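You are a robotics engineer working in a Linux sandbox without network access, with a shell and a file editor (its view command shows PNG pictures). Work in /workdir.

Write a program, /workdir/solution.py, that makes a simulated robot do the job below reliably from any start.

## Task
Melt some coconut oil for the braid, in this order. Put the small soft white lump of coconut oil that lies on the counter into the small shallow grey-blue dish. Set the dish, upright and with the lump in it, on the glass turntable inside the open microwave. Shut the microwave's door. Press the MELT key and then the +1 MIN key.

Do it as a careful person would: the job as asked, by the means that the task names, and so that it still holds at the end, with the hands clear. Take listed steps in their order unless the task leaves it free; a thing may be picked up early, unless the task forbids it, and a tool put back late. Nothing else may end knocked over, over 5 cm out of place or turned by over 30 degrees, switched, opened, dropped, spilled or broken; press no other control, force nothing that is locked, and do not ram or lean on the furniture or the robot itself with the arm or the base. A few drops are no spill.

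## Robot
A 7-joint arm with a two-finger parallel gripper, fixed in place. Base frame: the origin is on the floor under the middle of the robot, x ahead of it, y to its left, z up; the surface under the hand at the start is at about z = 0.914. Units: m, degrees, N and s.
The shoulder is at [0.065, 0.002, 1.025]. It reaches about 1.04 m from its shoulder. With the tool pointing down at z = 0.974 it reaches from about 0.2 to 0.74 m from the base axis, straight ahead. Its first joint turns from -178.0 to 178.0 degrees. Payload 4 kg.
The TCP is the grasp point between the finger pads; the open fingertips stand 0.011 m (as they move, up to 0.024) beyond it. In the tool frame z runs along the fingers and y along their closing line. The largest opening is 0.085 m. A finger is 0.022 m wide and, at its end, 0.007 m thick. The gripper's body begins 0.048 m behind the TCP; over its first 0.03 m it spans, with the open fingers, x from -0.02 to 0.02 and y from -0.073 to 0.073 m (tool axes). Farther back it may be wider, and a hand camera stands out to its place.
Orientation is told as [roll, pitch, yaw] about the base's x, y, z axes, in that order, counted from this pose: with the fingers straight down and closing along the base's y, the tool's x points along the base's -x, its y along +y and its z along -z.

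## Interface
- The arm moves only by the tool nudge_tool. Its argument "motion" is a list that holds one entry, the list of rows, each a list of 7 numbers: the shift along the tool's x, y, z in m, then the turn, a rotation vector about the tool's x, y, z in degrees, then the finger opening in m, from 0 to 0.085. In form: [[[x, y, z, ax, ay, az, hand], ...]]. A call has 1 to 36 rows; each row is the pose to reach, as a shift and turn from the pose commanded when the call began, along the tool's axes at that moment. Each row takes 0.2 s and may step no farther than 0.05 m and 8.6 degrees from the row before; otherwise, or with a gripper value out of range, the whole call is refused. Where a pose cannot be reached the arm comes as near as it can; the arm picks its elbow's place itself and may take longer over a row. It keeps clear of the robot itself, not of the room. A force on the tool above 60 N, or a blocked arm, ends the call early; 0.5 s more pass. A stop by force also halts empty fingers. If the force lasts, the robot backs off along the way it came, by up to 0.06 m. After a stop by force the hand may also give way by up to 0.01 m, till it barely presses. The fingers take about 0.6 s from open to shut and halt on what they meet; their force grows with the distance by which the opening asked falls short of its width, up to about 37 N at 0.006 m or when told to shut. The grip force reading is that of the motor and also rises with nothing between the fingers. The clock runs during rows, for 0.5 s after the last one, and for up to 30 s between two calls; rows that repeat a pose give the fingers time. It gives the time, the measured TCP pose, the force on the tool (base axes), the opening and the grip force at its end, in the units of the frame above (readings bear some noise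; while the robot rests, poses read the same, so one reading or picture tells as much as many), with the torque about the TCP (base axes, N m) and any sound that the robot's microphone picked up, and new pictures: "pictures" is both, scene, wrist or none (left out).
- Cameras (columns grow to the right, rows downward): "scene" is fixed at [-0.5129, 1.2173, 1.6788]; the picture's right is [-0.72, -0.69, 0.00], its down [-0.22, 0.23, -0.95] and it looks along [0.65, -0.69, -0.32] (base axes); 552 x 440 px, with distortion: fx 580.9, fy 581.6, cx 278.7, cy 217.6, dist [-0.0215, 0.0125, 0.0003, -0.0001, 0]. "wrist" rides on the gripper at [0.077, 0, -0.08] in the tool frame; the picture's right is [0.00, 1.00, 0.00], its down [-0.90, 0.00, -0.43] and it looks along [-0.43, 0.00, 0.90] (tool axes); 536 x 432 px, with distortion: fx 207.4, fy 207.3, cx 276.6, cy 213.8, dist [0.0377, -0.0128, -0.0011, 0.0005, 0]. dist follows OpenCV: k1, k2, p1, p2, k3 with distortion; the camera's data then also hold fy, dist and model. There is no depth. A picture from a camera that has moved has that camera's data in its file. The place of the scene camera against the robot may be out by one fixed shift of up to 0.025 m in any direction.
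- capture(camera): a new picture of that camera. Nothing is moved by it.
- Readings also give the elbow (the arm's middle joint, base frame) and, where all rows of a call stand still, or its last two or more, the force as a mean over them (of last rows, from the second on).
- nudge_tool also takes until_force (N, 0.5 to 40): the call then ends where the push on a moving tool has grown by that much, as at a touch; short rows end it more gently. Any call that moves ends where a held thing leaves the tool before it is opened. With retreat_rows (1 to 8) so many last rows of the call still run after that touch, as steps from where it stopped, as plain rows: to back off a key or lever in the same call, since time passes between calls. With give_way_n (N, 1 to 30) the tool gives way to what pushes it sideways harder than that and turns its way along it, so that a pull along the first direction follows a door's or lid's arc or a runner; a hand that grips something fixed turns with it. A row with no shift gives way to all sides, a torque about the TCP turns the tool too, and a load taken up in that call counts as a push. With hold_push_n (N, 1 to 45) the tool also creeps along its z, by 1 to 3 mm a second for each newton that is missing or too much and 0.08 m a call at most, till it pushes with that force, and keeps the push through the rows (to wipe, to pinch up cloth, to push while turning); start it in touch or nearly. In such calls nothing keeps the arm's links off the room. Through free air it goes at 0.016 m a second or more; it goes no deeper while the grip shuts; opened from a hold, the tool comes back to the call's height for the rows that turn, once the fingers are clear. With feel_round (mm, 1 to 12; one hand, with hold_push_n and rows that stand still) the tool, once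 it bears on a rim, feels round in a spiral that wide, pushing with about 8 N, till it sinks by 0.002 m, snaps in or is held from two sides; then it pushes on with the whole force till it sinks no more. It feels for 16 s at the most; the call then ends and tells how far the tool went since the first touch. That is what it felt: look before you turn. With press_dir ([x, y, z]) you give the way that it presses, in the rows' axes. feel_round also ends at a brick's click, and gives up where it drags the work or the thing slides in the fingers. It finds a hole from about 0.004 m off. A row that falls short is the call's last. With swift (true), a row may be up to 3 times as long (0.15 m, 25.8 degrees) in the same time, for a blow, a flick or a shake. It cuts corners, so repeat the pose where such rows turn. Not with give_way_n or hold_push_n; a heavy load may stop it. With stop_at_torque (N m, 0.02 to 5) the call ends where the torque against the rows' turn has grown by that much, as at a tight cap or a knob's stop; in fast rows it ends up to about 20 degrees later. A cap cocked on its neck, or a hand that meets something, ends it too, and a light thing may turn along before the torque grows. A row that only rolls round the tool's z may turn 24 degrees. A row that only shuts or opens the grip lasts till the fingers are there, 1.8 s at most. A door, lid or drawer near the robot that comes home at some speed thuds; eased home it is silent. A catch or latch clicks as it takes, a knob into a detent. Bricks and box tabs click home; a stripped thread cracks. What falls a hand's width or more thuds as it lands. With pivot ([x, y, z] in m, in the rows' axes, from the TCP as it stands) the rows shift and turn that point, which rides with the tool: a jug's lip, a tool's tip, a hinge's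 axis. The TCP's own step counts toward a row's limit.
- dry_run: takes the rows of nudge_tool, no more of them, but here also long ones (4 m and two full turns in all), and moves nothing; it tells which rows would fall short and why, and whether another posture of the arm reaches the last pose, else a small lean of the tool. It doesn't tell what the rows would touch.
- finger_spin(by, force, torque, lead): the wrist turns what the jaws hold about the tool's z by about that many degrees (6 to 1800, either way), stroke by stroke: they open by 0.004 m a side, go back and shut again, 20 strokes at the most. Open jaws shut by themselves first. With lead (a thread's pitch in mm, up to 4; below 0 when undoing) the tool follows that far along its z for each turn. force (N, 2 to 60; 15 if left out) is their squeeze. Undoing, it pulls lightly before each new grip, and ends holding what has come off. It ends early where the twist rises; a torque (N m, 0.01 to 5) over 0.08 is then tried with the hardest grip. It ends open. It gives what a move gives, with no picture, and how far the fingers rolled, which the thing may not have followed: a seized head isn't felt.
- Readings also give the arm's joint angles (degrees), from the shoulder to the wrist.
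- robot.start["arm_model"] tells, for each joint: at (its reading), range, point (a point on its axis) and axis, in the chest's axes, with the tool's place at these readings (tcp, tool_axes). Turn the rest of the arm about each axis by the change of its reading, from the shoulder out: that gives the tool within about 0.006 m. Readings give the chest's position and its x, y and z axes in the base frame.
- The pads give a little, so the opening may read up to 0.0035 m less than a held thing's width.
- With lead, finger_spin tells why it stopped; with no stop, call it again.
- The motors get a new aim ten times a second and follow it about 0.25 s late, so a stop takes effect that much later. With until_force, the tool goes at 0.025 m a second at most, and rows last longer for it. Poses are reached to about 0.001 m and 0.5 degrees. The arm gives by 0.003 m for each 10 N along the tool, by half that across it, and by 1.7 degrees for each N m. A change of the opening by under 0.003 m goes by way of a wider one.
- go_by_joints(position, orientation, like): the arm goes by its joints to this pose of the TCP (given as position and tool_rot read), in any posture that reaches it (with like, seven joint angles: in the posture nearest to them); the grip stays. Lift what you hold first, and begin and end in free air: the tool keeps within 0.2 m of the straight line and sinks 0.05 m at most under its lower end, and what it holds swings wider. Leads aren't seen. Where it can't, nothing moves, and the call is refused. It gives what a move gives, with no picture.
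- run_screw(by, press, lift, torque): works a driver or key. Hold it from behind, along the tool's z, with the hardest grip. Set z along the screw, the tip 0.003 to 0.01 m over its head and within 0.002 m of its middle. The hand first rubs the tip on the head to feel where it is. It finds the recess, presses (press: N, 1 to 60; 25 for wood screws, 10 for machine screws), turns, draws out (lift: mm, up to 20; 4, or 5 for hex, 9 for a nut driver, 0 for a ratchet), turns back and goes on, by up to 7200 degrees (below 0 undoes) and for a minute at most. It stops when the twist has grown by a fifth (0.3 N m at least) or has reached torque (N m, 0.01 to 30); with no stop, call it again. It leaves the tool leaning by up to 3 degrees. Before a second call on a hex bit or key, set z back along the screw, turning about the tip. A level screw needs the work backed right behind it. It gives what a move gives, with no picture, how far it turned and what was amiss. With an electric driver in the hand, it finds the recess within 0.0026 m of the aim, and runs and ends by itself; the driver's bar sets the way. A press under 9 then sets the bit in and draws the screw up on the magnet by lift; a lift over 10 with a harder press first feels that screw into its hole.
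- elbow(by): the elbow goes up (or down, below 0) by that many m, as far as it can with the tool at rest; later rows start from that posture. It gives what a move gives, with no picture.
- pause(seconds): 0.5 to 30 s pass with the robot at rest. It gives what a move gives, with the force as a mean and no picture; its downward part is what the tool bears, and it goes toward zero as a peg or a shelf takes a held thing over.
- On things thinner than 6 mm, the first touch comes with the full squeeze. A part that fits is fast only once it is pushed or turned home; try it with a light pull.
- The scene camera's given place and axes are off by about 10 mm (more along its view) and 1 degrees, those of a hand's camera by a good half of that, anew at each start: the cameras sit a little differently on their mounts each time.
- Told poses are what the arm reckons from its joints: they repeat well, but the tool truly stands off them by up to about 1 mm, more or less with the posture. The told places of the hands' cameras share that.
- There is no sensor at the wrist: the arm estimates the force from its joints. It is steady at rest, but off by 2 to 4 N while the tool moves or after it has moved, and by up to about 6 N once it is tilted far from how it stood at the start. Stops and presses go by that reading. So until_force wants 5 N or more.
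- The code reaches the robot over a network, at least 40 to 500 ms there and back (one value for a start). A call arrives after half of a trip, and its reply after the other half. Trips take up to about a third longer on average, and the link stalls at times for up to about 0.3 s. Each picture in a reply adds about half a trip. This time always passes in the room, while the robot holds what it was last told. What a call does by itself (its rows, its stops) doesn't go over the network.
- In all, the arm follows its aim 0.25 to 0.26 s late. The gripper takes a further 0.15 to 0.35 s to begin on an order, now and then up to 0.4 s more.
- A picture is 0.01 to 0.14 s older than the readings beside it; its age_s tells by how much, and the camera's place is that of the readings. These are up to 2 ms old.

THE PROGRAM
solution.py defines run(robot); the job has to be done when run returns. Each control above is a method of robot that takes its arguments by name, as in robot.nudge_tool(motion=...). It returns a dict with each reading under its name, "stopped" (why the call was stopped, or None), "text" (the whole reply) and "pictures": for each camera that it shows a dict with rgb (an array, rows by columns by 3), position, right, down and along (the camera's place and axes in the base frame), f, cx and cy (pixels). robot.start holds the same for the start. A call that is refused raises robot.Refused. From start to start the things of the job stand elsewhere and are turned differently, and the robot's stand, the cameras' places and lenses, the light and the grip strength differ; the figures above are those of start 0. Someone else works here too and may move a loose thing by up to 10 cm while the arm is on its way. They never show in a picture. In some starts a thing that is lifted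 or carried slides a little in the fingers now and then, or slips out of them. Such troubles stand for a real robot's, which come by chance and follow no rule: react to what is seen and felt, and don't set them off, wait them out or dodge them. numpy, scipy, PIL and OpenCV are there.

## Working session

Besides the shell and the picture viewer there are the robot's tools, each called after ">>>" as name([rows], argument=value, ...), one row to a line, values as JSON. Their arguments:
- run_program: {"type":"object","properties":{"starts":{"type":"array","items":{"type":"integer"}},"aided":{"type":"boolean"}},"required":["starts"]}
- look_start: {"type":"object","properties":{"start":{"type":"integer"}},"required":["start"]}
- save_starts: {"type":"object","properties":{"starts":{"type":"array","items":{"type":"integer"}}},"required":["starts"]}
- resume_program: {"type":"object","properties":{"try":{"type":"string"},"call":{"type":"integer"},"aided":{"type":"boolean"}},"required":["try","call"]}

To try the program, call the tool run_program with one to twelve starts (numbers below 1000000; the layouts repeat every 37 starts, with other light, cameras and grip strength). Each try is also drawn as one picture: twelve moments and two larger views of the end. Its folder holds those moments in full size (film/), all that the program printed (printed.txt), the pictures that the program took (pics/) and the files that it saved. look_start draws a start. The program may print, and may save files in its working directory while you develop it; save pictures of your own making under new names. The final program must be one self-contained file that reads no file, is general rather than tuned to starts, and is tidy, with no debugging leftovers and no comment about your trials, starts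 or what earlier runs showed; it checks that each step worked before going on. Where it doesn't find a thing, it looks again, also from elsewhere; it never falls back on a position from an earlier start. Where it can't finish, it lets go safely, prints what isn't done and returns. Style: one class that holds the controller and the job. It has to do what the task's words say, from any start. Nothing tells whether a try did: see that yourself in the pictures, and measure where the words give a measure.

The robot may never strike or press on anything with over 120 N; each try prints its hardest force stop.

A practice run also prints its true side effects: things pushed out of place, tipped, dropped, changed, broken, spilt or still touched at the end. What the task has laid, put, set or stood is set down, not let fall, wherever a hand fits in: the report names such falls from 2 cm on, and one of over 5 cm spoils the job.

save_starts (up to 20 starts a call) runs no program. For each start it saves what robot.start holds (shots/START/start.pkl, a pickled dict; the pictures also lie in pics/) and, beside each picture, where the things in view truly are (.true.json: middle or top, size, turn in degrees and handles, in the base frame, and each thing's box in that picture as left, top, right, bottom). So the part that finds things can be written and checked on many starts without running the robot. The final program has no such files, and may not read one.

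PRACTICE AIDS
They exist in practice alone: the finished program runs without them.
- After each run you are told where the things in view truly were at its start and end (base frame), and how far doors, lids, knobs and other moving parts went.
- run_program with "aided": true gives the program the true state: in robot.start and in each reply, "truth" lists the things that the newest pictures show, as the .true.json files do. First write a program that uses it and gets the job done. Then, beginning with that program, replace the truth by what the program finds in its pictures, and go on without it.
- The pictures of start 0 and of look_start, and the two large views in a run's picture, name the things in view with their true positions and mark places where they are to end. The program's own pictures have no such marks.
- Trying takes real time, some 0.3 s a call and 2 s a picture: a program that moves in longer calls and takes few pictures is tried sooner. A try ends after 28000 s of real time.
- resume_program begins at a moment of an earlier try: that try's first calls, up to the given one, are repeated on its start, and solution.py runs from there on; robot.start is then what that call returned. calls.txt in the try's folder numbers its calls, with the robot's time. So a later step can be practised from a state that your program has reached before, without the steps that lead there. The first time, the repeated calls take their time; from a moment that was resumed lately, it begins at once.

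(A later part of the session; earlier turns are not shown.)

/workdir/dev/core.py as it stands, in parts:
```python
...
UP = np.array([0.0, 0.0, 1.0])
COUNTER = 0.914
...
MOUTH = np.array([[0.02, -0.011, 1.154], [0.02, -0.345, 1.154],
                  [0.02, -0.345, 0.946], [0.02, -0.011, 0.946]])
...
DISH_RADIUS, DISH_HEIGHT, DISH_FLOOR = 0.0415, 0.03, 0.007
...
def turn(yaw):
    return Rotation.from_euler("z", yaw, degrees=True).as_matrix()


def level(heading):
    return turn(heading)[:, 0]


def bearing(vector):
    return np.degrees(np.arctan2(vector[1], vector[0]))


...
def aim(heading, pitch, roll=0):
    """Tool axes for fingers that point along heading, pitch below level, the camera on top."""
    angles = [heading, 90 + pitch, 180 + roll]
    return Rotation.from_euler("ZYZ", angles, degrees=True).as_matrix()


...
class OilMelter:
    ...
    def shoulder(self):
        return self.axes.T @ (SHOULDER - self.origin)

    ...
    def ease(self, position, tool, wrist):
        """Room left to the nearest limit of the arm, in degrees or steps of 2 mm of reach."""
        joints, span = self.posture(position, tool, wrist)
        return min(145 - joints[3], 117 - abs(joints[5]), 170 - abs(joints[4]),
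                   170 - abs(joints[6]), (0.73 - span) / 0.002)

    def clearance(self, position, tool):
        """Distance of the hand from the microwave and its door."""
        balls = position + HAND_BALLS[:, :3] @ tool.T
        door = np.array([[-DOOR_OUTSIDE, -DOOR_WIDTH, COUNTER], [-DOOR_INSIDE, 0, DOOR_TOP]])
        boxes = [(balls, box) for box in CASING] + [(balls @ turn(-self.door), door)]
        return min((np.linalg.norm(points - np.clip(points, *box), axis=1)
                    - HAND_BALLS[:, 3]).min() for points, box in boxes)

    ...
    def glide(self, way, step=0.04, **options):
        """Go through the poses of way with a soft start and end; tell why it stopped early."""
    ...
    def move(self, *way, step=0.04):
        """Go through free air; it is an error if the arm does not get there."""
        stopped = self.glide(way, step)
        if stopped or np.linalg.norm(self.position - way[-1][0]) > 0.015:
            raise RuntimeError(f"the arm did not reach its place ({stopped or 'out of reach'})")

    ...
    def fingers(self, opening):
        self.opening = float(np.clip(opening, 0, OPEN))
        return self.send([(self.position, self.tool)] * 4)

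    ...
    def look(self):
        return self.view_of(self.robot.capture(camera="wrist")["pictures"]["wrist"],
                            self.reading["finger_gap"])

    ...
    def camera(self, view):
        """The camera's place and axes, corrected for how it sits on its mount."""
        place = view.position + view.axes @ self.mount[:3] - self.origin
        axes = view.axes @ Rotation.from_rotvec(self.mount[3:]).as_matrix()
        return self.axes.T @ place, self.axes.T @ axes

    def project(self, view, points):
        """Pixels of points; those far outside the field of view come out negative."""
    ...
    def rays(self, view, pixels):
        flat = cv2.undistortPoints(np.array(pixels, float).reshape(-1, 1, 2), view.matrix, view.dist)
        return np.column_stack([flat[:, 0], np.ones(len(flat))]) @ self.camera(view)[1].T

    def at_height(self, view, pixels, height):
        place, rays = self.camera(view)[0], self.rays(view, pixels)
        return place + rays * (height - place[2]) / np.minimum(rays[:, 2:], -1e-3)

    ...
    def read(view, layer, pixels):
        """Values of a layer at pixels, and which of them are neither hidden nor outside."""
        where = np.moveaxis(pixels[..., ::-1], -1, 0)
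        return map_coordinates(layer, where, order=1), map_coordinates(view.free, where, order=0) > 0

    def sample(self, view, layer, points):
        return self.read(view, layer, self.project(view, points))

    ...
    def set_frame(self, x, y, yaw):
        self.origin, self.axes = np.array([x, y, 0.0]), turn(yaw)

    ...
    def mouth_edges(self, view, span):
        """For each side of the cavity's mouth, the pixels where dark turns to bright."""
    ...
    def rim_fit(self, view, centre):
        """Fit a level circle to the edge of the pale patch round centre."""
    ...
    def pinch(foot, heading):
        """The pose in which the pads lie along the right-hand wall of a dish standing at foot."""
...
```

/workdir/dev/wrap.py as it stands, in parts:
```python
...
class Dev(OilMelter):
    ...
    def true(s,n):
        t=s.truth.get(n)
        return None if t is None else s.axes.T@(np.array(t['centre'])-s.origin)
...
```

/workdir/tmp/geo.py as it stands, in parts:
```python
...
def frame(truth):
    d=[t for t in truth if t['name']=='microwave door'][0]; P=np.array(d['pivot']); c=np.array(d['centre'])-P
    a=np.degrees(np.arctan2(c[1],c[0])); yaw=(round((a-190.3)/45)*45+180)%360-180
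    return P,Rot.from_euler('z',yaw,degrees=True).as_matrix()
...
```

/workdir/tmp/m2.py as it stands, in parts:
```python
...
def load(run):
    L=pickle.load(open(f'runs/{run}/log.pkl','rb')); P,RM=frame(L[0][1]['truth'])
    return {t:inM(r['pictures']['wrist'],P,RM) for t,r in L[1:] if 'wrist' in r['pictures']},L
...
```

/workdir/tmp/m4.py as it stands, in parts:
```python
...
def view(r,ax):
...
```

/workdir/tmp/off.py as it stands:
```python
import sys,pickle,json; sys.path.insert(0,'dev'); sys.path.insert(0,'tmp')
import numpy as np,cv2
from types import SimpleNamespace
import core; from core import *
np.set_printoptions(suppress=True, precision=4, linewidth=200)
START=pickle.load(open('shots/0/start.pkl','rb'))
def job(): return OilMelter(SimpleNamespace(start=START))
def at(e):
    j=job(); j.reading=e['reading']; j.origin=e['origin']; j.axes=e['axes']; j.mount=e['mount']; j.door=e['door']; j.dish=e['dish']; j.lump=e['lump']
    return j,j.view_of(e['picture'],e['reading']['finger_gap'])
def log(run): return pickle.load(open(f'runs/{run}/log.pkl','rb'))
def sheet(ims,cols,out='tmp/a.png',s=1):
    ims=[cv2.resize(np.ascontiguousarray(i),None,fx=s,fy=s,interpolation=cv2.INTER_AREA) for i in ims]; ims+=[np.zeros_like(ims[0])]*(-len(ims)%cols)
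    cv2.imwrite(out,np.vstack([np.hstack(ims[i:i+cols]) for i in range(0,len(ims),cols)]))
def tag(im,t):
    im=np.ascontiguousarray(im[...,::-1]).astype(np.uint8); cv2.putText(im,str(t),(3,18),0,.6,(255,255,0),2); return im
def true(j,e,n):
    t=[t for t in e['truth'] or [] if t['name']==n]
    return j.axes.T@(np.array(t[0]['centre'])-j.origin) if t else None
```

View /workdir/tmp/a.png

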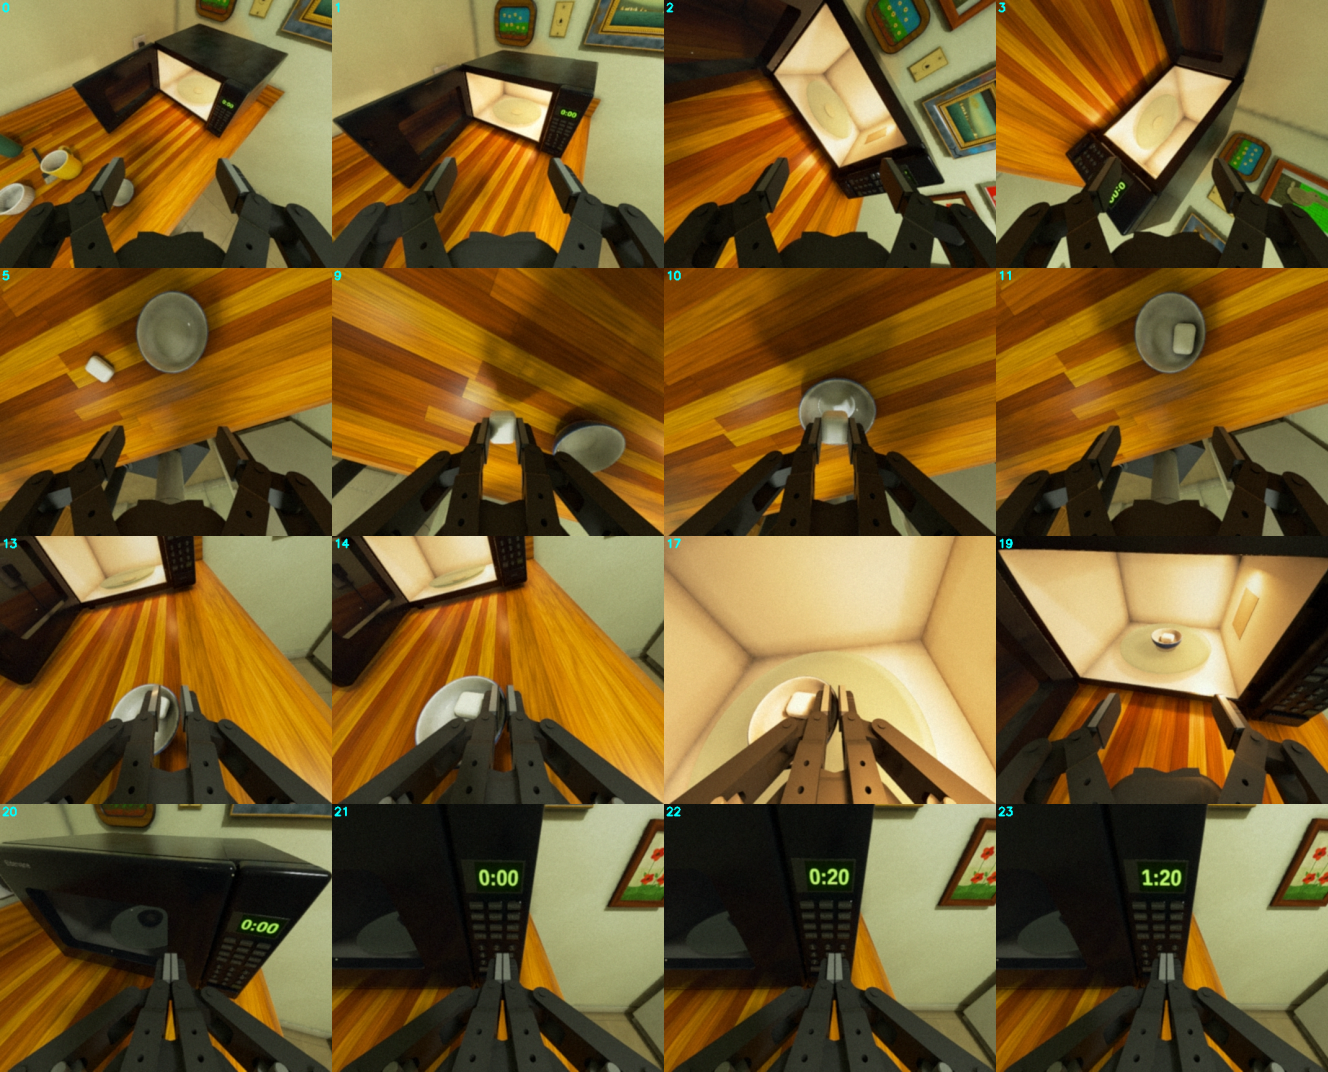

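```bash
cd /workdir && cat tmp/geo.py | head -30; cat > tmp/b1.py <<'E'
from off import *
from geo import frame
import sys
def rim_pixels(j,view,centre,R=0.0425):
    spokes=np.array([level(a) for a in range(0,360,6)]); radii=np.arange(R-0.009,R+0.009,0.0002)
    pts=centre+radii[:,None]*spokes[:,None]
    lines,seen=j.sample(view,view.pale,pts); out=[]
    for p,l,s in zip(pts,lines,seen):
        if not s.all(): continue
        d=l[:-12]-l[12:]; k=d.argmax()
        if d[k]>0.2 and 3<k<len(d)-3: out.append(j.project(view,p[k+6]))
    return np.array(out)
D=[]
for run in sys.argv[1:]:
    L=log(run); P,RM=frame([t for e in L for t in e['truth']]); ms=L[-1]['mount']; E=[];C=[];Dp=[]
    for i,e in enumerate(L):
        j,v=at(e); j.origin,j.axes=L[-1]['origin'],L[-1]['axes']; j.mount=ms
        if 'find_micro' in e['who'] or i==len(L)-5:
            for (vv,s,t,px) in j.mouth_edges(v,4): E.append((i,v,[k for k in range(4) if np.allclose(MOUTH[k],s)][0],px))
        t=[t for t in e['truth'] if t['name']=='melting dish']
        if t and ('close_look' in e['who'] or 'lay_lump' in e['who'] or 'search' in e['who'] or 'pick_lump' in e['who']):
            c=j.axes.T@(np.array(t[0]['centre'])-j.origin); f=j.rim_fit(v,c*[1,1,0]+(COUNTER+DISH_HEIGHT)*UP)
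            if f:
                px=rim_pixels(j,v,f.place+DISH_HEIGHT*UP)
                if len(px)>15: C.append((i,v,RM.T@(np.array(t[0]['centre'])-P),px))
    D.append((run,P,RM,E,C,ms)); print(run,[(e[0],e[2]) for e in E],[(c[0],len(c[3])) for c in C])
j=job()
def res(x,show=False):
    out=[x[:8]/0.004,x[8:10]/0.002]
    for n,(run,P,RM,E,C,ms) in enumerate(D):
        y=x[10+13*n:23+13*n]; j.origin=P+RM@[y[7],y[8],0]; j.axes=RM@turn(y[9]); j.mount=y[:6]
        out+=[y[:3]/0.005,y[3:6]/0.01,y[7:9]/0.0003,y[9:10]/0.03,y[10:12]/0.0003,y[6:7]/0.5,y[12:13]/0.5]
        for i,v,k,px in E:
            sh=np.array([x[2*k],0,0])+x[2*k+1]*(UP if k%2==0 else np.array([0,1,0]))
            a,b=MOUTH[k]+sh,MOUTH[(k+1)%4]+sh; pl,ax=j.camera(v); nn=np.cross(a-pl,b-pl); nn*=v.matrix[0,0]/np.linalg.norm((nn@ax)[:2])
            r=j.rays(v,px)@nn-y[6]; out.append(r*0.5)
            if show: print(run,'edge',i,k,'%.2f %.2f %.2f'%(r[:5].mean(),r.mean(),r[-5:].mean()))
        for i,v,c,px in C:
            q=j.at_height(v,px,COUNTER+DISH_HEIGHT+x[8]); dist=np.linalg.norm(q-j.camera(v)[0],axis=1)
            r=(np.linalg.norm(q[:,:2]-c[:2]-y[10:12],axis=1)-0.0425-x[9])/dist*v.matrix[0,0]-y[12]; out.append(r*0.5)
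            if show: print(run,'rim',i,'%.2f sd %.2f'%(r.mean(),r.std()))
    return np.concatenate(out)
x0=np.zeros(10+13*len(D))
for n,d in enumerate(D): x0[10+13*n:16+13*n]=d[5]
f=least_squares(res,x0,loss='soft_l1',f_scale=.4,x_scale='jac'); res(f.x,True)
print(f.x[:10]*1000)
for n,d in enumerate(D): print(d[0],f.x[10+13*n:23+13*n]*[1e3,1e3,1e3,57.3,57.3,57.3,1,1e3,1e3,1,1e3,1e3,1],d[5]*[1e3,1e3,1e3,57.3,57.3,57.3])
E
python3 tmp/b1.py 009_start0 009_start10
```

```text
import pickle,numpy as np,cv2
from scipy.spatial.transform import Rotation as Rot
class Cam:
    def __init__(s,p,err=np.zeros(6)):
        s.rgb=p['rgb']; R=np.column_stack([p['right'],p['down'],p['along']]); R=Rot.from_matrix(R).as_matrix()
        s.o=np.array(p['position'])+R@err[:3]; s.R=R@Rot.from_rotvec(err[3:]).as_matrix()
        s.K=np.array([[p['f'],0,p['cx']],[0,p['fy'],p['cy']],[0,0,1]]); s.d=np.array(p['dist'],float)
    def proj(s,P):
        P=(np.atleast_2d(P)-s.o)@s.R
        return cv2.projectPoints(P,np.zeros(3),np.zeros(3),s.K,s.d)[0][:,0]
    def ray(s,uv):
        n=cv2.undistortPoints(np.array(uv,float).reshape(-1,1,2),s.K,s.d)[:,0]
        return np.column_stack([n,np.ones(len(n))])@s.R.T
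    def plane(s,uv,n,d):
        r=s.ray(uv); return s.o+r*((d-s.o@n)/(r@n))[:,None]
def frame(truth):
    d=[t for t in truth if t['name']=='microwave door'][0]; P=np.array(d['pivot']); c=np.array(d['centre'])-P
    a=np.degrees(np.arctan2(c[1],c[0])); yaw=(round((a-190.3)/45)*45+180)%360-180
    return P,Rot.from_euler('z',yaw,degrees=True).as_matrix()
def inM(p,P,RM):
    q=dict(p); q['position']=RM.T@(p['position']-P)
    for k in('right','down','along'): q[k]=RM.T@p[k]
    return q
009_start0 [(0, 0), (0, 1), (0, 2), (0, 3), (1, 0), (1, 1), (1, 2), (1, 3), (2, 0), (2, 1), (2, 2), (2, 3), (3, 0), (3, 1), (3, 2), (3, 3), (19, 0), (19, 1), (19, 2), (19, 3)] [(4, 60), (5, 60), (6, 60), (7, 53), (8, 19), (9, 20), (10, 35), (11, 60)]
009_start10 [(0, 2), (0, 3), (1, 0), (1, 1), (1, 2), (1, 3), (2, 0), (2, 1), (2, 2), (2, 3), (3, 0), (3, 1), (3, 2), (3, 3), (4, 0), (4, 1), (4, 2), (4, 3), (20, 0), (20, 1), (20, 2), (20, 3)] [(5, 60), (6, 60), (7, 60), (8, 52), (11, 35), (12, 60)]
009_start0 edge 0 0 0.21 0.41 0.67
009_start0 edge 0 1 0.11 0.09 0.11
009_start0 edge 0 2 0.03 -0.03 -0.06
009_start0 edge 0 3 0.00 -0.07 -0.10
009_start0 edge 1 0 -0.22 -0.20 -0.17
009_start0 edge 1 1 -0.29 -0.27 -0.32
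009_start0 edge 1 2 0.09 0.09 0.09
009_start0 edge 1 3 0.24 0.16 0.20
009_start0 edge 2 0 -0.53 -0.47 -0.30
009_start0 edge 2 1 -0.21 -0.10 -0.13
009_start0 edge 2 2 -0.03 0.20 0.33
009_start0 edge 2 3 0.33 0.37 0.40
009_start0 edge 3 0 0.21 0.14 0.07
009_start0 edge 3 1 0.21 0.10 0.07
009_start0 edge 3 2 -0.49 -0.31 -0.36
009_start0 edge 3 3 -0.19 -0.27 -0.33
009_start0 edge 19 0 -0.18 -0.01 0.29
009_start0 edge 19 1 0.12 0.24 0.23
009_start0 edge 19 2 -1.21 -0.18 0.08
009_start0 edge 19 3 -0.29 -0.15 0.02
009_start0 rim 4 0.18 sd 0.26
009_start0 rim 5 -0.18 sd 0.32
009_start0 rim 6 0.12 sd 0.31
009_start0 rim 7 0.03 sd 0.40
009_start0 rim 8 -0.08 sd 0.83
009_start0 rim 9 0.17 sd 0.59
009_start0 rim 10 0.16 sd 0.37
009_start0 rim 11 -0.21 sd 0.29
009_start10 edge 0 2 0.31 0.27 0.19
009_start10 edge 0 3 0.32 0.17 0.14
009_start10 edge 1 0 -0.04 -0.07 -0.10
009_start10 edge 1 1 0.12 0.14 0.17
009_start10 edge 1 2 -0.07 0.06 0.06
009_start10 edge 1 3 0.22 0.02 -0.06
009_start10 edge 2 0 0.13 0.06 0.03
009_start10 edge 2 1 0.20 0.12 0.07
009_start10 edge 2 2 -0.05 -0.04 -0.05
009_start10 edge 2 3 -0.15 -0.19 -0.22
009_start10 edge 3 0 -0.20 -0.25 -0.19
009_start10 edge 3 1 0.13 0.16 0.09
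009_start10 edge 3 2 -0.30 -0.06 0.01
009_start10 edge 3 3 -0.22 -0.34 -0.51
009_start10 edge 4 0 0.10 0.01 -0.09
009_start10 edge 4 1 -0.01 -0.18 -0.26
009_start10 edge 4 2 -0.33 -0.09 -0.14
009_start10 edge 4 3 -0.01 -0.01 -0.04
009_start10 edge 20 0 0.15 0.19 0.08
009_start10 edge 20 1 -0.42 -0.21 -0.05
009_start10 edge 20 2 -1.30 -0.10 0.23
009_start10 edge 20 3 0.22 0.20 0.20
009_start10 rim 5 -0.01 sd 0.21
009_start10 rim 6 -0.15 sd 0.40
009_start10 rim 7 -0.01 sd 0.26
009_start10 rim 8 0.21 sd 0.47
009_start10 rim 11 0.33 sd 0.30
009_start10 rim 12 -0.09 sd 0.29
[-0.6463  2.1578 -0.3717 -0.1407 -1.0356  3.4605 -1.1793 -1.3724  0.5361 -0.1535]
009_start0 [-0.116  -0.2465 -5.0645 -0.3397  0.5267 -0.5366 -0.284  -0.4425 -0.1134  0.0046 -0.3945 -0.9985  0.6882] [-5.1996  0.1702 -2.9183 -0.3699  1.0327 -0.3432]
009_start10 [-2.3259  1.9064  3.3315  0.0623  0.1508  0.1358 -0.0549 -0.128  -0.0907 -0.0096 -0.0918 -0.0299  0.3898] [-5.2534  1.9422  6.6868  0.0839  0.4715  0.2236]
```

```bash
cd /workdir && cut -c1-140 runs/009_start0/calls.txt | sed -n 18,34p; python3 - <<'E'
import sys; sys.path.insert(0,'tmp')
from off import *
for r in ('009_start0','009_start10'):
  L=log(r)
  for i in (7,9,10,11,12,14):
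    print(r,i,[t for t in L[i]['truth'] if t['name']=='coconut oil lump'])
print([t for t in L[12]['truth'] if t['name']=='melting dish'])
E
```

```text
18 41.1 s capture
19 43.6 s nudge_tool
20 43.7 s capture
21 46.4 s nudge_tool
22 47.6 s nudge_tool
23 49.5 s nudge_tool
24 51.7 s nudge_tool
25 51.8 s capture
26 54.9 s nudge_tool
27 55.0 s capture
28 57.5 s nudge_tool
29 59.3 s nudge_tool
30 61.6 s nudge_tool
31 63.6 s nudge_tool
32 63.7 s capture
33 67.6 s nudge_tool
34 70.6 s go_by_joints
009_start0 7 [{'name': 'coconut oil lump', 'centre': [0.389, 0.247, 0.922], 'corners': [[0.394, 0.23, 0.924], [0.404, 0.258, 0.924], [0.384, 0.265, 0.924], [0.374, 0.237, 0.92]], 'top_z': 0.93}]
009_start0 9 [{'name': 'coconut oil lump', 'centre': [0.385, 0.249, 0.96], 'corners': [[0.391, 0.231, 0.961], [0.401, 0.26, 0.961], [0.38, 0.267, 0.958], [0.37, 0.239, 0.958]], 'top_z': 0.968}]
009_start0 10 [{'name': 'coconut oil lump', 'centre': [0.466, 0.168, 0.961], 'corners': [[0.484, 0.164, 0.962], [0.476, 0.184, 0.959], [0.448, 0.173, 0.959], [0.456, 0.153, 0.962]], 'top_z': 0.969}]
009_start0 11 [{'name': 'coconut oil lump', 'centre': [0.475, 0.149, 0.932], 'corners': [[0.493, 0.144, 0.933], [0.485, 0.165, 0.93], [0.457, 0.155, 0.931], [0.464, 0.134, 0.933]], 'top_z': 0.941}]
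009_start0 12 [{'name': 'coconut oil lump', 'centre': [0.475, 0.149, 0.932], 'corners': [[0.493, 0.144, 0.933], [0.485, 0.165, 0.93], [0.457, 0.155, 0.931], [0.464, 0.134, 0.933]], 'top_z': 0.941}]
009_start0 14 [{'name': 'coconut oil lump', 'centre': [0.478, 0.156, 0.947], 'corners': [[0.496, 0.154, 0.946], [0.485, 0.173, 0.947], [0.46, 0.157, 0.949], [0.471, 0.138, 0.948]], 'top_z': 0.956}]
009_start10 7 [{'name': 'coconut oil lump', 'centre': [0.4, 0.15, 0.922], 'corners': [[0.391, 0.134, 0.924], [0.418, 0.146, 0.924], [0.409, 0.166, 0.924], [0.382, 0.154, 0.92]], 'top_z': 0.93}]
009_start10 9 [{'name': 'coconut oil lump', 'centre': [0.4, 0.15, 0.922], 'corners': [[0.391, 0.134, 0.924], [0.418, 0.146, 0.924], [0.409, 0.166, 0.924], [0.382, 0.154, 0.92]], 'top_z': 0.93}]
009_start10 10 [{'name': 'coconut oil lump', 'centre': [0.399, 0.153, 0.96], 'corners': [[0.39, 0.137, 0.962], [0.417, 0.149, 0.962], [0.408, 0.169, 0.959], [0.381, 0.156, 0.959]], 'top_z': 0.968}]
009_start10 11 [{'name': 'coconut oil lump', 'centre': [0.378, 0.015, 0.961], 'corners': [[0.364, 0.004, 0.959], [0.394, 0.005, 0.962], [0.393, 0.027, 0.959], [0.363, 0.026, 0.959]], 'top_z': 0.969}]
009_start10 12 [{'name': 'coconut oil lump', 'centre': [0.38, 0.034, 0.933], 'corners': [[0.366, 0.023, 0.932], [0.394, 0.023, 0.932], [0.394, 0.046, 0.934], [0.366, 0.046, 0.934]], 'top_z': 0.944}]
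009_start10 14 [{'name': 'coconut oil lump', 'centre': [0.38, 0.034, 0.933], 'corners': [[0.366, 0.023, 0.932], [0.394, 0.023, 0.932], [0.394, 0.046, 0.934], [0.366, 0.046, 0.934]], 'top_z': 0.944}]
[{'name': 'melting dish', 'centre': [0.379, 0.013, 0.929], 'size': [0.085, 0.083, 0.03], 'yaw': 92.0, 'tilt': 0, 'foot_top_z': [0.914, 0.944]}]
```

```bash
cd /workdir && cat > dev/x1.py <<'E'

def run(robot):
    d=Dev(robot); d.set_frame(1.0155,0.083,-45.16); d.opening=0.0246; d.door=80
    def show(t):
        d.look(); l=d.truth['coconut oil lump']
        print(t,d.position,d.reading['finger_gap'],d.reading['grip_force'],d.reading['wrist_force'],d.true('coconut oil lump'),l['top_z'],[c[2] for c in l['corners']],d.true('melting dish'))
    p,t=d.position,d.tool
    show('start')
    for z in (0.956,0.9515):
        d.glide([(np.r_[p[:2],z],t)],step=.008); show(z)
    d.fingers(d.opening+0.007); show('open')
    d.robot.pause(seconds=2); show('wait')
    for dz in (.004,.008,.012,.03):
        d.move((d.position+dz*UP,t),step=.015); show(dz)
    pickle.dump(d.log,open('log.pkl','wb'))
E
cat dev/core.py dev/wrap.py dev/x1.py > solution.py
```

```text
(no output)
```

>>> resume_program(try="009_start0", call=26, aided=true)

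```text
start 0: the program crashed; ended at 55 s after 0 calls; force stops 0; side effects: oil lump is still touched; picture: runs/010_start0/film.png
truly, at the start (base frame, m): coconut oil lump middle [0.389, 0.247, 0.922]; melting dish middle [0.47, 0.167, 0.929], turned -135.0 degrees; plate glass top [1.007, -0.16, 0.96], turned -135.0 degrees; microwave door middle [0.87, 0.184, 1.055], turned to 80.0 degrees (shut 0.0, open 100.0); pizza key middle [0.707, -0.209, 1.092], slid to -0.0 (shut 0.0, open 0.002); veg key middle [0.707, -0.209, 1.078], slid to -0.0 (shut 0.0, open 0.002); stop key middle [0.737, -0.179, 0.985], slid to -0.0 (shut 0.0, open 0.002); door release button middle [0.721, -0.193, 0.956], slid to -0.0 (shut 0.0, open 0.005)
truly, at the end (base frame, m): coconut oil lump middle [0.466, 0.168, 0.961]; melting dish middle [0.47, 0.167, 0.929], turned -135.0 degrees; plate glass top [1.007, -0.16, 0.96], turned -135.0 degrees; microwave door middle [0.87, 0.184, 1.055], turned to 80.0 degrees (shut 0.0, open 100.0); mug middle [0.572, 0.389, 0.961], turned 15.0 degrees; oil brush middle [0.579, 0.51, 0.918], turned -132.0 degrees; oil dish middle [0.448, 0.513, 0.937], turned -135.0 degrees; door release button middle [0.721, -0.193, 0.956], slid to -0.0 (shut 0.0, open 0.005)
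truly, parts that move: microwave door turns from 0 (shut) to 100 (open) degrees: 80 at the start, 80 to 80 on the way, 80 at the end; pizza key slides from 0 (shut) to 2 (open) mm: -0 at the start, -0 to -0 on the way, -0 at the end; veg key slides from 0 (shut) to 2 (open) mm: -0 at the start, -0 to -0 on the way, -0 at the end; stop key slides from 0 (shut) to 2 (open) mm: -0 at the start, -0 to -0 on the way, -0 at the end; door release button slides from 0 (shut) to 5 (open) mm: -0 at the start, -0 to -0 on the way, -0 at the end; glass turntable turns from 0 (shut) to 360 (open) degrees: 0 at the start, 0 to 0 on the way, 0 at the end; second kitchen chest drawer slides from 0 (shut) to 455 (open) mm: 0 at the start, 0 to 0 on the way, 0 at the end; third kitchen chest drawer slides from 0 (shut) to 455 (open) mm: 0 at the start, 0 to 0 on the way, 0 at the end
Traceback (most recent call last):
  File "solution.py", line 916, in run
    d=Dev(robot); d.set_frame(1.0155,0.083,-45.16); d.opening=0.0246; d.door=80
  File "solution.py", line 871, in __init__
    super().__init__(robot); s.keep(robot.start)
    ~~~~~~~~~~~~~~~~^^^^^^^
  File "solution.py", line 90, in __init__
    picture, tool = robot.start["pictures"]["wrist"], self.tool
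                    ~~~~~~~~~~~~~~~~~~~~~~~^^^^^^^^^
KeyError: 'wrist'
```

```bash
cd /workdir && python3 - <<'E'
s=open('dev/core.py').read()
s=s.replace('''picture, tool = robot.start["pictures"]["wrist"], self.tool''','''picture, tool = robot.capture(camera="wrist")["pictures"]["wrist"], self.tool''')
open('dev/core.py','w').write(s)
s=open('tmp/off.py').read()
s=s.replace("SimpleNamespace(start=START)","SimpleNamespace(start=START,capture=lambda camera:START)")
open('tmp/off.py','w').write(s)
E
cat dev/core.py dev/wrap.py dev/x1.py > solution.py
```

```text
(no output)
```

>>> resume_program(try="009_start0", call=26, aided=true)

```text
start 0: the program ran to its end; ended at 72 s after 18 calls; force stops 0; side effects: none; picture: runs/011_start0/film.png
truly, at the start (base frame, m): coconut oil lump middle [0.389, 0.247, 0.922]; melting dish middle [0.47, 0.167, 0.929], turned -135.0 degrees; plate glass top [1.007, -0.16, 0.96], turned -135.0 degrees; microwave door middle [0.87, 0.184, 1.055], turned to 80.0 degrees (shut 0.0, open 100.0); pizza key middle [0.707, -0.209, 1.092], slid to -0.0 (shut 0.0, open 0.002); veg key middle [0.707, -0.209, 1.078], slid to -0.0 (shut 0.0, open 0.002); stop key middle [0.737, -0.179, 0.985], slid to -0.0 (shut 0.0, open 0.002); door release button middle [0.721, -0.193, 0.956], slid to -0.0 (shut 0.0, open 0.005)
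truly, at the end (base frame, m): coconut oil lump middle [0.475, 0.15, 0.932]; melting dish middle [0.47, 0.167, 0.929], turned -135.0 degrees; plate glass top [1.007, -0.16, 0.96], turned -135.0 degrees; microwave door middle [0.87, 0.184, 1.055], turned to 80.0 degrees (shut 0.0, open 100.0); mug middle [0.572, 0.389, 0.961], turned 15.0 degrees; oil brush middle [0.579, 0.51, 0.918], turned -132.0 degrees; oil dish middle [0.448, 0.513, 0.937], turned -135.0 degrees; door release button middle [0.721, -0.193, 0.956], slid to -0.0 (shut 0.0, open 0.005)
truly, parts that move: microwave door turns from 0 (shut) to 100 (open) degrees: 80 at the start, 80 to 80 on the way, 80 at the end; pizza key slides from 0 (shut) to 2 (open) mm: -0 at the start, -0 to -0 on the way, -0 at the end; veg key slides from 0 (shut) to 2 (open) mm: -0 at the start, -0 to -0 on the way, -0 at the end; stop key slides from 0 (shut) to 2 (open) mm: -0 at the start, -0 to -0 on the way, -0 at the end; door release button slides from 0 (shut) to 5 (open) mm: -0 at the start, -0 to -0 on the way, -0 at the end
start [-0.4484 -0.3294  0.9807] 0.0247 1.8 [-1.4, 0.3, 0.0] [-0.4477 -0.3297  0.961 ] 0.969 [0.962, 0.959, 0.959, 0.962] [-0.4442 -0.3276  0.929 ]
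0.956 [-0.4485 -0.3294  0.9561] 0.0247 1.8 [-2.4, -0.4, 1.6] [-0.4477 -0.3297  0.936 ] 0.944 [0.938, 0.935, 0.935, 0.938] [-0.4442 -0.3276  0.929 ]
0.9515 [-0.4485 -0.3288  0.9516] 0.0247 2.4 [-1.8, 0.1, 1.9] [-0.4484 -0.329   0.931 ] 0.939 [0.933, 0.93, 0.93, 0.933] [-0.4442 -0.3276  0.929 ]
open [-0.4485 -0.3287  0.9517] 0.0317 0.1 [-1.9, -0.8, 1.9] [-0.4456 -0.3304  0.93  ] 0.938 [0.928, 0.932, 0.932, 0.928] [-0.4442 -0.3276  0.929 ]
wait [-0.4485 -0.3287  0.9517] 0.0317 0.1 [-1.9, -0.8, 1.9] [-0.4456 -0.3304  0.93  ] 0.938 [0.928, 0.932, 0.932, 0.928] [-0.4442 -0.3276  0.929 ]
0.004 [-0.4484 -0.3292  0.9551] 0.0317 0.1 [-0.1, 0.2, 1.5] [-0.4442 -0.3304  0.931 ] 0.94 [0.932, 0.931, 0.931, 0.932] [-0.4442 -0.3276  0.929 ]
0.008 [-0.4483 -0.3291  0.9639] 0.0317 0.0 [-1.0, 0.0, -0.4] [-0.4428 -0.3318  0.934 ] 0.945 [0.937, 0.931, 0.931, 0.937] [-0.4442 -0.3276  0.929 ]
0.012 [-0.4482 -0.3294  0.9757] 0.0317 0.0 [-1.0, 1.0, -0.1] [-0.4286 -0.336   0.932 ] 0.941 [0.933, 0.93, 0.931, 0.933] [-0.4442 -0.3276  0.929 ]
0.03 [-0.4484 -0.329   1.0056] 0.0317 0.2 [-2.9, -0.3, 1.1] [-0.4286 -0.336   0.932 ] 0.941 [0.933, 0.93, 0.931, 0.933] [-0.4442 -0.3276  0.929 ]
```

```bash
cd /workdir && cat > dev/x1.py <<'E'

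def run(robot):
    d=Dev(robot); d.set_frame(1.0155,0.083,-45.16); d.opening=0.0246; d.door=80
    def show(t):
        d.look(); l=d.truth['coconut oil lump']
        print(t,d.position,d.reading['finger_gap'],d.reading['grip_force'],d.reading['wrist_force'],d.true('coconut oil lump'),l['top_z'],[c[2] for c in l['corners']],d.true('melting dish'))
    p,t=np.array([-0.445,-0.3236,.9807]),aim(10,90)
    d.move((p,t),step=.025)
    show('start')
    d.glide([(np.r_[p[:2],.951],t)],step=.008); show('low')
    d.fingers(d.opening+0.008); show('open')
    d.opening+=0.009
    d.move((d.position+0.003*UP,t),step=.015); show('wider')
    d.opening+=0.009
    d.move((d.position+0.008*UP,t),step=.015); show('wider')
    d.move((d.position+0.04*UP,t),step=.015); show('up')
    pickle.dump(d.log,open('log.pkl','wb'))
E
cat dev/core.py dev/wrap.py dev/x1.py > solution.py
```

```text
(no output)
```

>>> resume_program(try="009_start0", call=26, aided=true)

```text
start 0: the program ran to its end; ended at 69 s after 13 calls; force stops 0; side effects: none; picture: runs/012_start0/film.png
truly, at the start (base frame, m): coconut oil lump middle [0.389, 0.247, 0.922]; melting dish middle [0.47, 0.167, 0.929], turned -135.0 degrees; plate glass top [1.007, -0.16, 0.96], turned -135.0 degrees; microwave door middle [0.87, 0.184, 1.055], turned to 80.0 degrees (shut 0.0, open 100.0); pizza key middle [0.707, -0.209, 1.092], slid to -0.0 (shut 0.0, open 0.002); veg key middle [0.707, -0.209, 1.078], slid to -0.0 (shut 0.0, open 0.002); stop key middle [0.737, -0.179, 0.985], slid to -0.0 (shut 0.0, open 0.002); door release button middle [0.721, -0.193, 0.956], slid to -0.0 (shut 0.0, open 0.005)
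truly, at the end (base frame, m): coconut oil lump middle [0.474, 0.173, 0.93]; melting dish middle [0.471, 0.171, 0.929], turned -136.0 degrees; plate glass top [1.007, -0.16, 0.96], turned -135.0 degrees; microwave door middle [0.87, 0.184, 1.055], turned to 80.0 degrees (shut 0.0, open 100.0); mug middle [0.572, 0.389, 0.961], turned 15.0 degrees; oil brush middle [0.579, 0.51, 0.918], turned -132.0 degrees; oil dish middle [0.448, 0.513, 0.937], turned -135.0 degrees; door release button middle [0.721, -0.193, 0.956], slid to -0.0 (shut 0.0, open 0.005)
truly, parts that move: microwave door turns from 0 (shut) to 100 (open) degrees: 80 at the start, 80 to 80 on the way, 80 at the end; pizza key slides from 0 (shut) to 2 (open) mm: -0 at the start, -0 to -0 on the way, -0 at the end; veg key slides from 0 (shut) to 2 (open) mm: -0 at the start, -0 to -0 on the way, -0 at the end; stop key slides from 0 (shut) to 2 (open) mm: -0 at the start, -0 to -0 on the way, -0 at the end; door release button slides from 0 (shut) to 5 (open) mm: -0 at the start, -0 to -0 on the way, -0 at the end
start [-0.4447 -0.3238  0.981 ] 0.0247 1.5 [-2.0, 0.0, 0.8] [-0.4442 -0.3233  0.961 ] 0.969 [0.963, 0.96, 0.96, 0.963] [-0.4442 -0.3276  0.929 ]
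low [-0.4456 -0.3235  0.9508] 0.0247 1.7 [-1.1, -0.8, 0.7] [-0.4449 -0.324   0.931 ] 0.939 [0.932, 0.929, 0.929, 0.932] [-0.4442 -0.3276  0.929 ]
open [-0.4455 -0.3235  0.951 ] 0.0328 0.2 [-2.4, -1.0, 1.1] [-0.4449 -0.324   0.93  ] 0.938 [0.928, 0.928, 0.928, 0.928] [-0.4442 -0.3276  0.929 ]
wider [-0.4456 -0.3235  0.9544] 0.0416 0.1 [-1.5, -0.4, 1.3] [-0.4456 -0.3233  0.93  ] 0.938 [0.928, 0.928, 0.928, 0.928] [-0.4449 -0.3269  0.929 ]
wider [-0.4454 -0.3235  0.9624] 0.0507 0.0 [-1.2, 0.4, 0.3] [-0.4456 -0.3205  0.93  ] 0.938 [0.928, 0.928, 0.928, 0.928] [-0.4463 -0.324   0.929 ]
up [-0.4451 -0.3232  1.0022] 0.0507 0.1 [-1.3, 0.5, 0.2] [-0.4456 -0.3205  0.93  ] 0.938 [0.928, 0.928, 0.928, 0.928] [-0.4463 -0.324   0.929 ]
```

```bash
cd /workdir && cat > tmp/t2.py <<'E'
from off import *
from geo import frame
j=job(); j.door=80; seen={}
for i in range(37):
    T=json.load(open(f'shots/{i}/pics/000_scene.true.json'))['things']+json.load(open(f'shots/{i}/pics/000_wrist.true.json'))['things']
    j.origin,j.axes=frame(T); key=tuple(np.round(j.shoulder[:2],2)); seen.setdefault(key,[j.origin,j.axes,[]])[2].append(i)
for h in (0,10,20,25,30,35):
    print(h,[[round(1000*j.clearance(*j.pinch(np.array([x,y,.972]),h))) for x in np.arange(.105,.166,.01)] for y in (-.178,-.198)])
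for key,(o,a,ids) in seen.items():
    j.origin,j.axes=o,a
    print(key,round(bearing(a[:,0])),ids)
    for h in (10,25): print('    ',h,[[round(j.ease(*j.pinch(np.array([x,y,.972]),h),-1)) for x in np.arange(.105,.166,.01)] for y in (-.178,-.198)])
E
python3 tmp/t2.py
```

```text
0 [[13, 13, 13, 10, 7, 7, 7], [13, 13, 13, 10, 7, 7, 7]]
10 [[13, 13, 12, 8, 7, 7, 7], [13, 13, 12, 8, 7, 7, 7]]
20 [[13, 12, 8, 7, 7, 7, 7], [3, 0, 0, 0, 0, 0, 0]]
25 [[12, 9, 7, 7, 7, 7, 7], [-8, -8, -8, -8, -8, -8, -8]]
30 [[5, 5, 5, 5, 3, -3, -8], [-15, -15, -15, -15, -16, -19, -25]]
35 [[-1, -1, -5, -11, -18, -22, -26], [-18, -18, -23, -27, -31, -36, -39]]
(np.float64(-0.62), np.float64(-0.73)) -45 [0, 1, 6, 12, 17, 18, 19, 20, 24, 25, 26, 31, 36]
     10 [[41, 38, 34, 31, 27, 24, 20], [48, 45, 41, 38, 34, 30, 27]]
     25 [[53, 49, 45, 41, 37, 33, 30], [59, 55, 51, 47, 43, 39, 35]]
(np.float64(-0.6), np.float64(-0.88)) 0 [2, 8]
     10 [[-8, -11, -14, -17, -20, -23, -26], [0, -3, -6, -9, -12, -15, -18]]
     25 [[9, 6, 3, -1, -4, -7, -11], [17, 13, 10, 7, 3, 0, -4]]
(np.float64(-0.52), np.float64(-0.73)) -45 [3, 5, 9, 16, 32]
     10 [[69, 70, 67, 64, 61, 58, 55], [65, 67, 68, 70, 68, 65, 62]]
     25 [[61, 63, 65, 66, 68, 70, 68], [58, 60, 61, 63, 65, 67, 69]]
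(np.float64(-0.51), np.float64(-0.77)) -90 [4, 23, 34]
     10 [[62, 59, 56, 53, 50, 47, 44], [70, 67, 64, 61, 58, 55, 52]]
     25 [[66, 68, 69, 70, 66, 63, 59], [62, 64, 66, 67, 69, 70, 66]]
(np.float64(-0.46), np.float64(-0.72)) -90 [7]
     10 [[58, 59, 61, 62, 63, 65, 66], [54, 55, 57, 58, 59, 61, 62]]
     25 [[50, 51, 53, 54, 56, 57, 59], [47, 48, 49, 51, 52, 54, 56]]
(np.float64(-0.41), np.float64(-0.67)) -90 [10]
     10 [[43, 44, 45, 46, 48, 49, 50], [40, 41, 42, 43, 44, 45, 47]]
     25 [[35, 37, 38, 39, 41, 42, 43], [33, 34, 35, 36, 38, 39, 41]]
(np.float64(-0.42), np.float64(-0.73)) -45 [11, 15]
     10 [[57, 58, 59, 60, 61, 62, 64], [53, 54, 55, 56, 57, 59, 60]]
     25 [[47, 49, 50, 51, 52, 54, 55], [44, 45, 46, 48, 49, 51, 52]]
(np.float64(-0.66), np.float64(-0.72)) -90 [13, 14]
     10 [[32, 29, 25, 21, 18, 14, 10], [39, 35, 31, 28, 24, 20, 16]]
     25 [[42, 38, 34, 30, 25, 21, 17], [47, 43, 39, 35, 31, 27, 23]]
(np.float64(-0.61), np.float64(-0.77)) -90 [21, 29]
     10 [[32, 28, 25, 22, 18, 15, 12], [39, 36, 32, 29, 26, 22, 18]]
     25 [[45, 41, 38, 34, 30, 26, 23], [52, 48, 44, 40, 36, 33, 29]]
(np.float64(-0.47), np.float64(-0.78)) -45 [22]
     10 [[66, 63, 61, 58, 55, 53, 50], [69, 70, 69, 66, 64, 61, 58]]
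     25 [[63, 64, 66, 67, 69, 71, 67], [59, 60, 62, 63, 65, 67, 68]]
(np.float64(-0.66), np.float64(-0.82)) -90 [27]
     10 [[-3, -7, -10, -13, -17, -20, -24], [4, 1, -3, -6, -10, -13, -17]]
     25 [[10, 6, 3, -1, -5, -8, -12], [17, 13, 9, 5, 2, -2, -6]]
(np.float64(-0.52), np.float64(-0.83)) -45 [28]
     10 [[32, 29, 26, 24, 21, 18, 15], [40, 37, 35, 32, 29, 26, 23]]
     25 [[51, 48, 45, 42, 39, 36, 32], [59, 56, 53, 50, 46, 43, 40]]
(np.float64(-0.47), np.float64(-0.88)) -45 [30]
     10 [[21, 19, 17, 15, 13, 10, 8], [30, 28, 26, 24, 21, 19, 16]]
     25 [[44, 42, 39, 37, 34, 31, 28], [53, 50, 47, 45, 42, 39, 36]]
(np.float64(-0.51), np.float64(-0.72)) -90 [33]
     10 [[65, 66, 68, 69, 70, 67, 63], [61, 62, 64, 65, 67, 69, 70]]
     25 [[57, 59, 60, 62, 64, 66, 68], [54, 56, 57, 59, 61, 63, 64]]
(np.float64(-0.72), np.float64(-0.73)) -45 [35]
     10 [[5, 1, -2, -6, -10, -14, -18], [12, 8, 4, 0, -4, -8, -12]]
     25 [[13, 9, 5, 1, -3, -7, -12], [19, 15, 10, 6, 2, -2, -6]]
```

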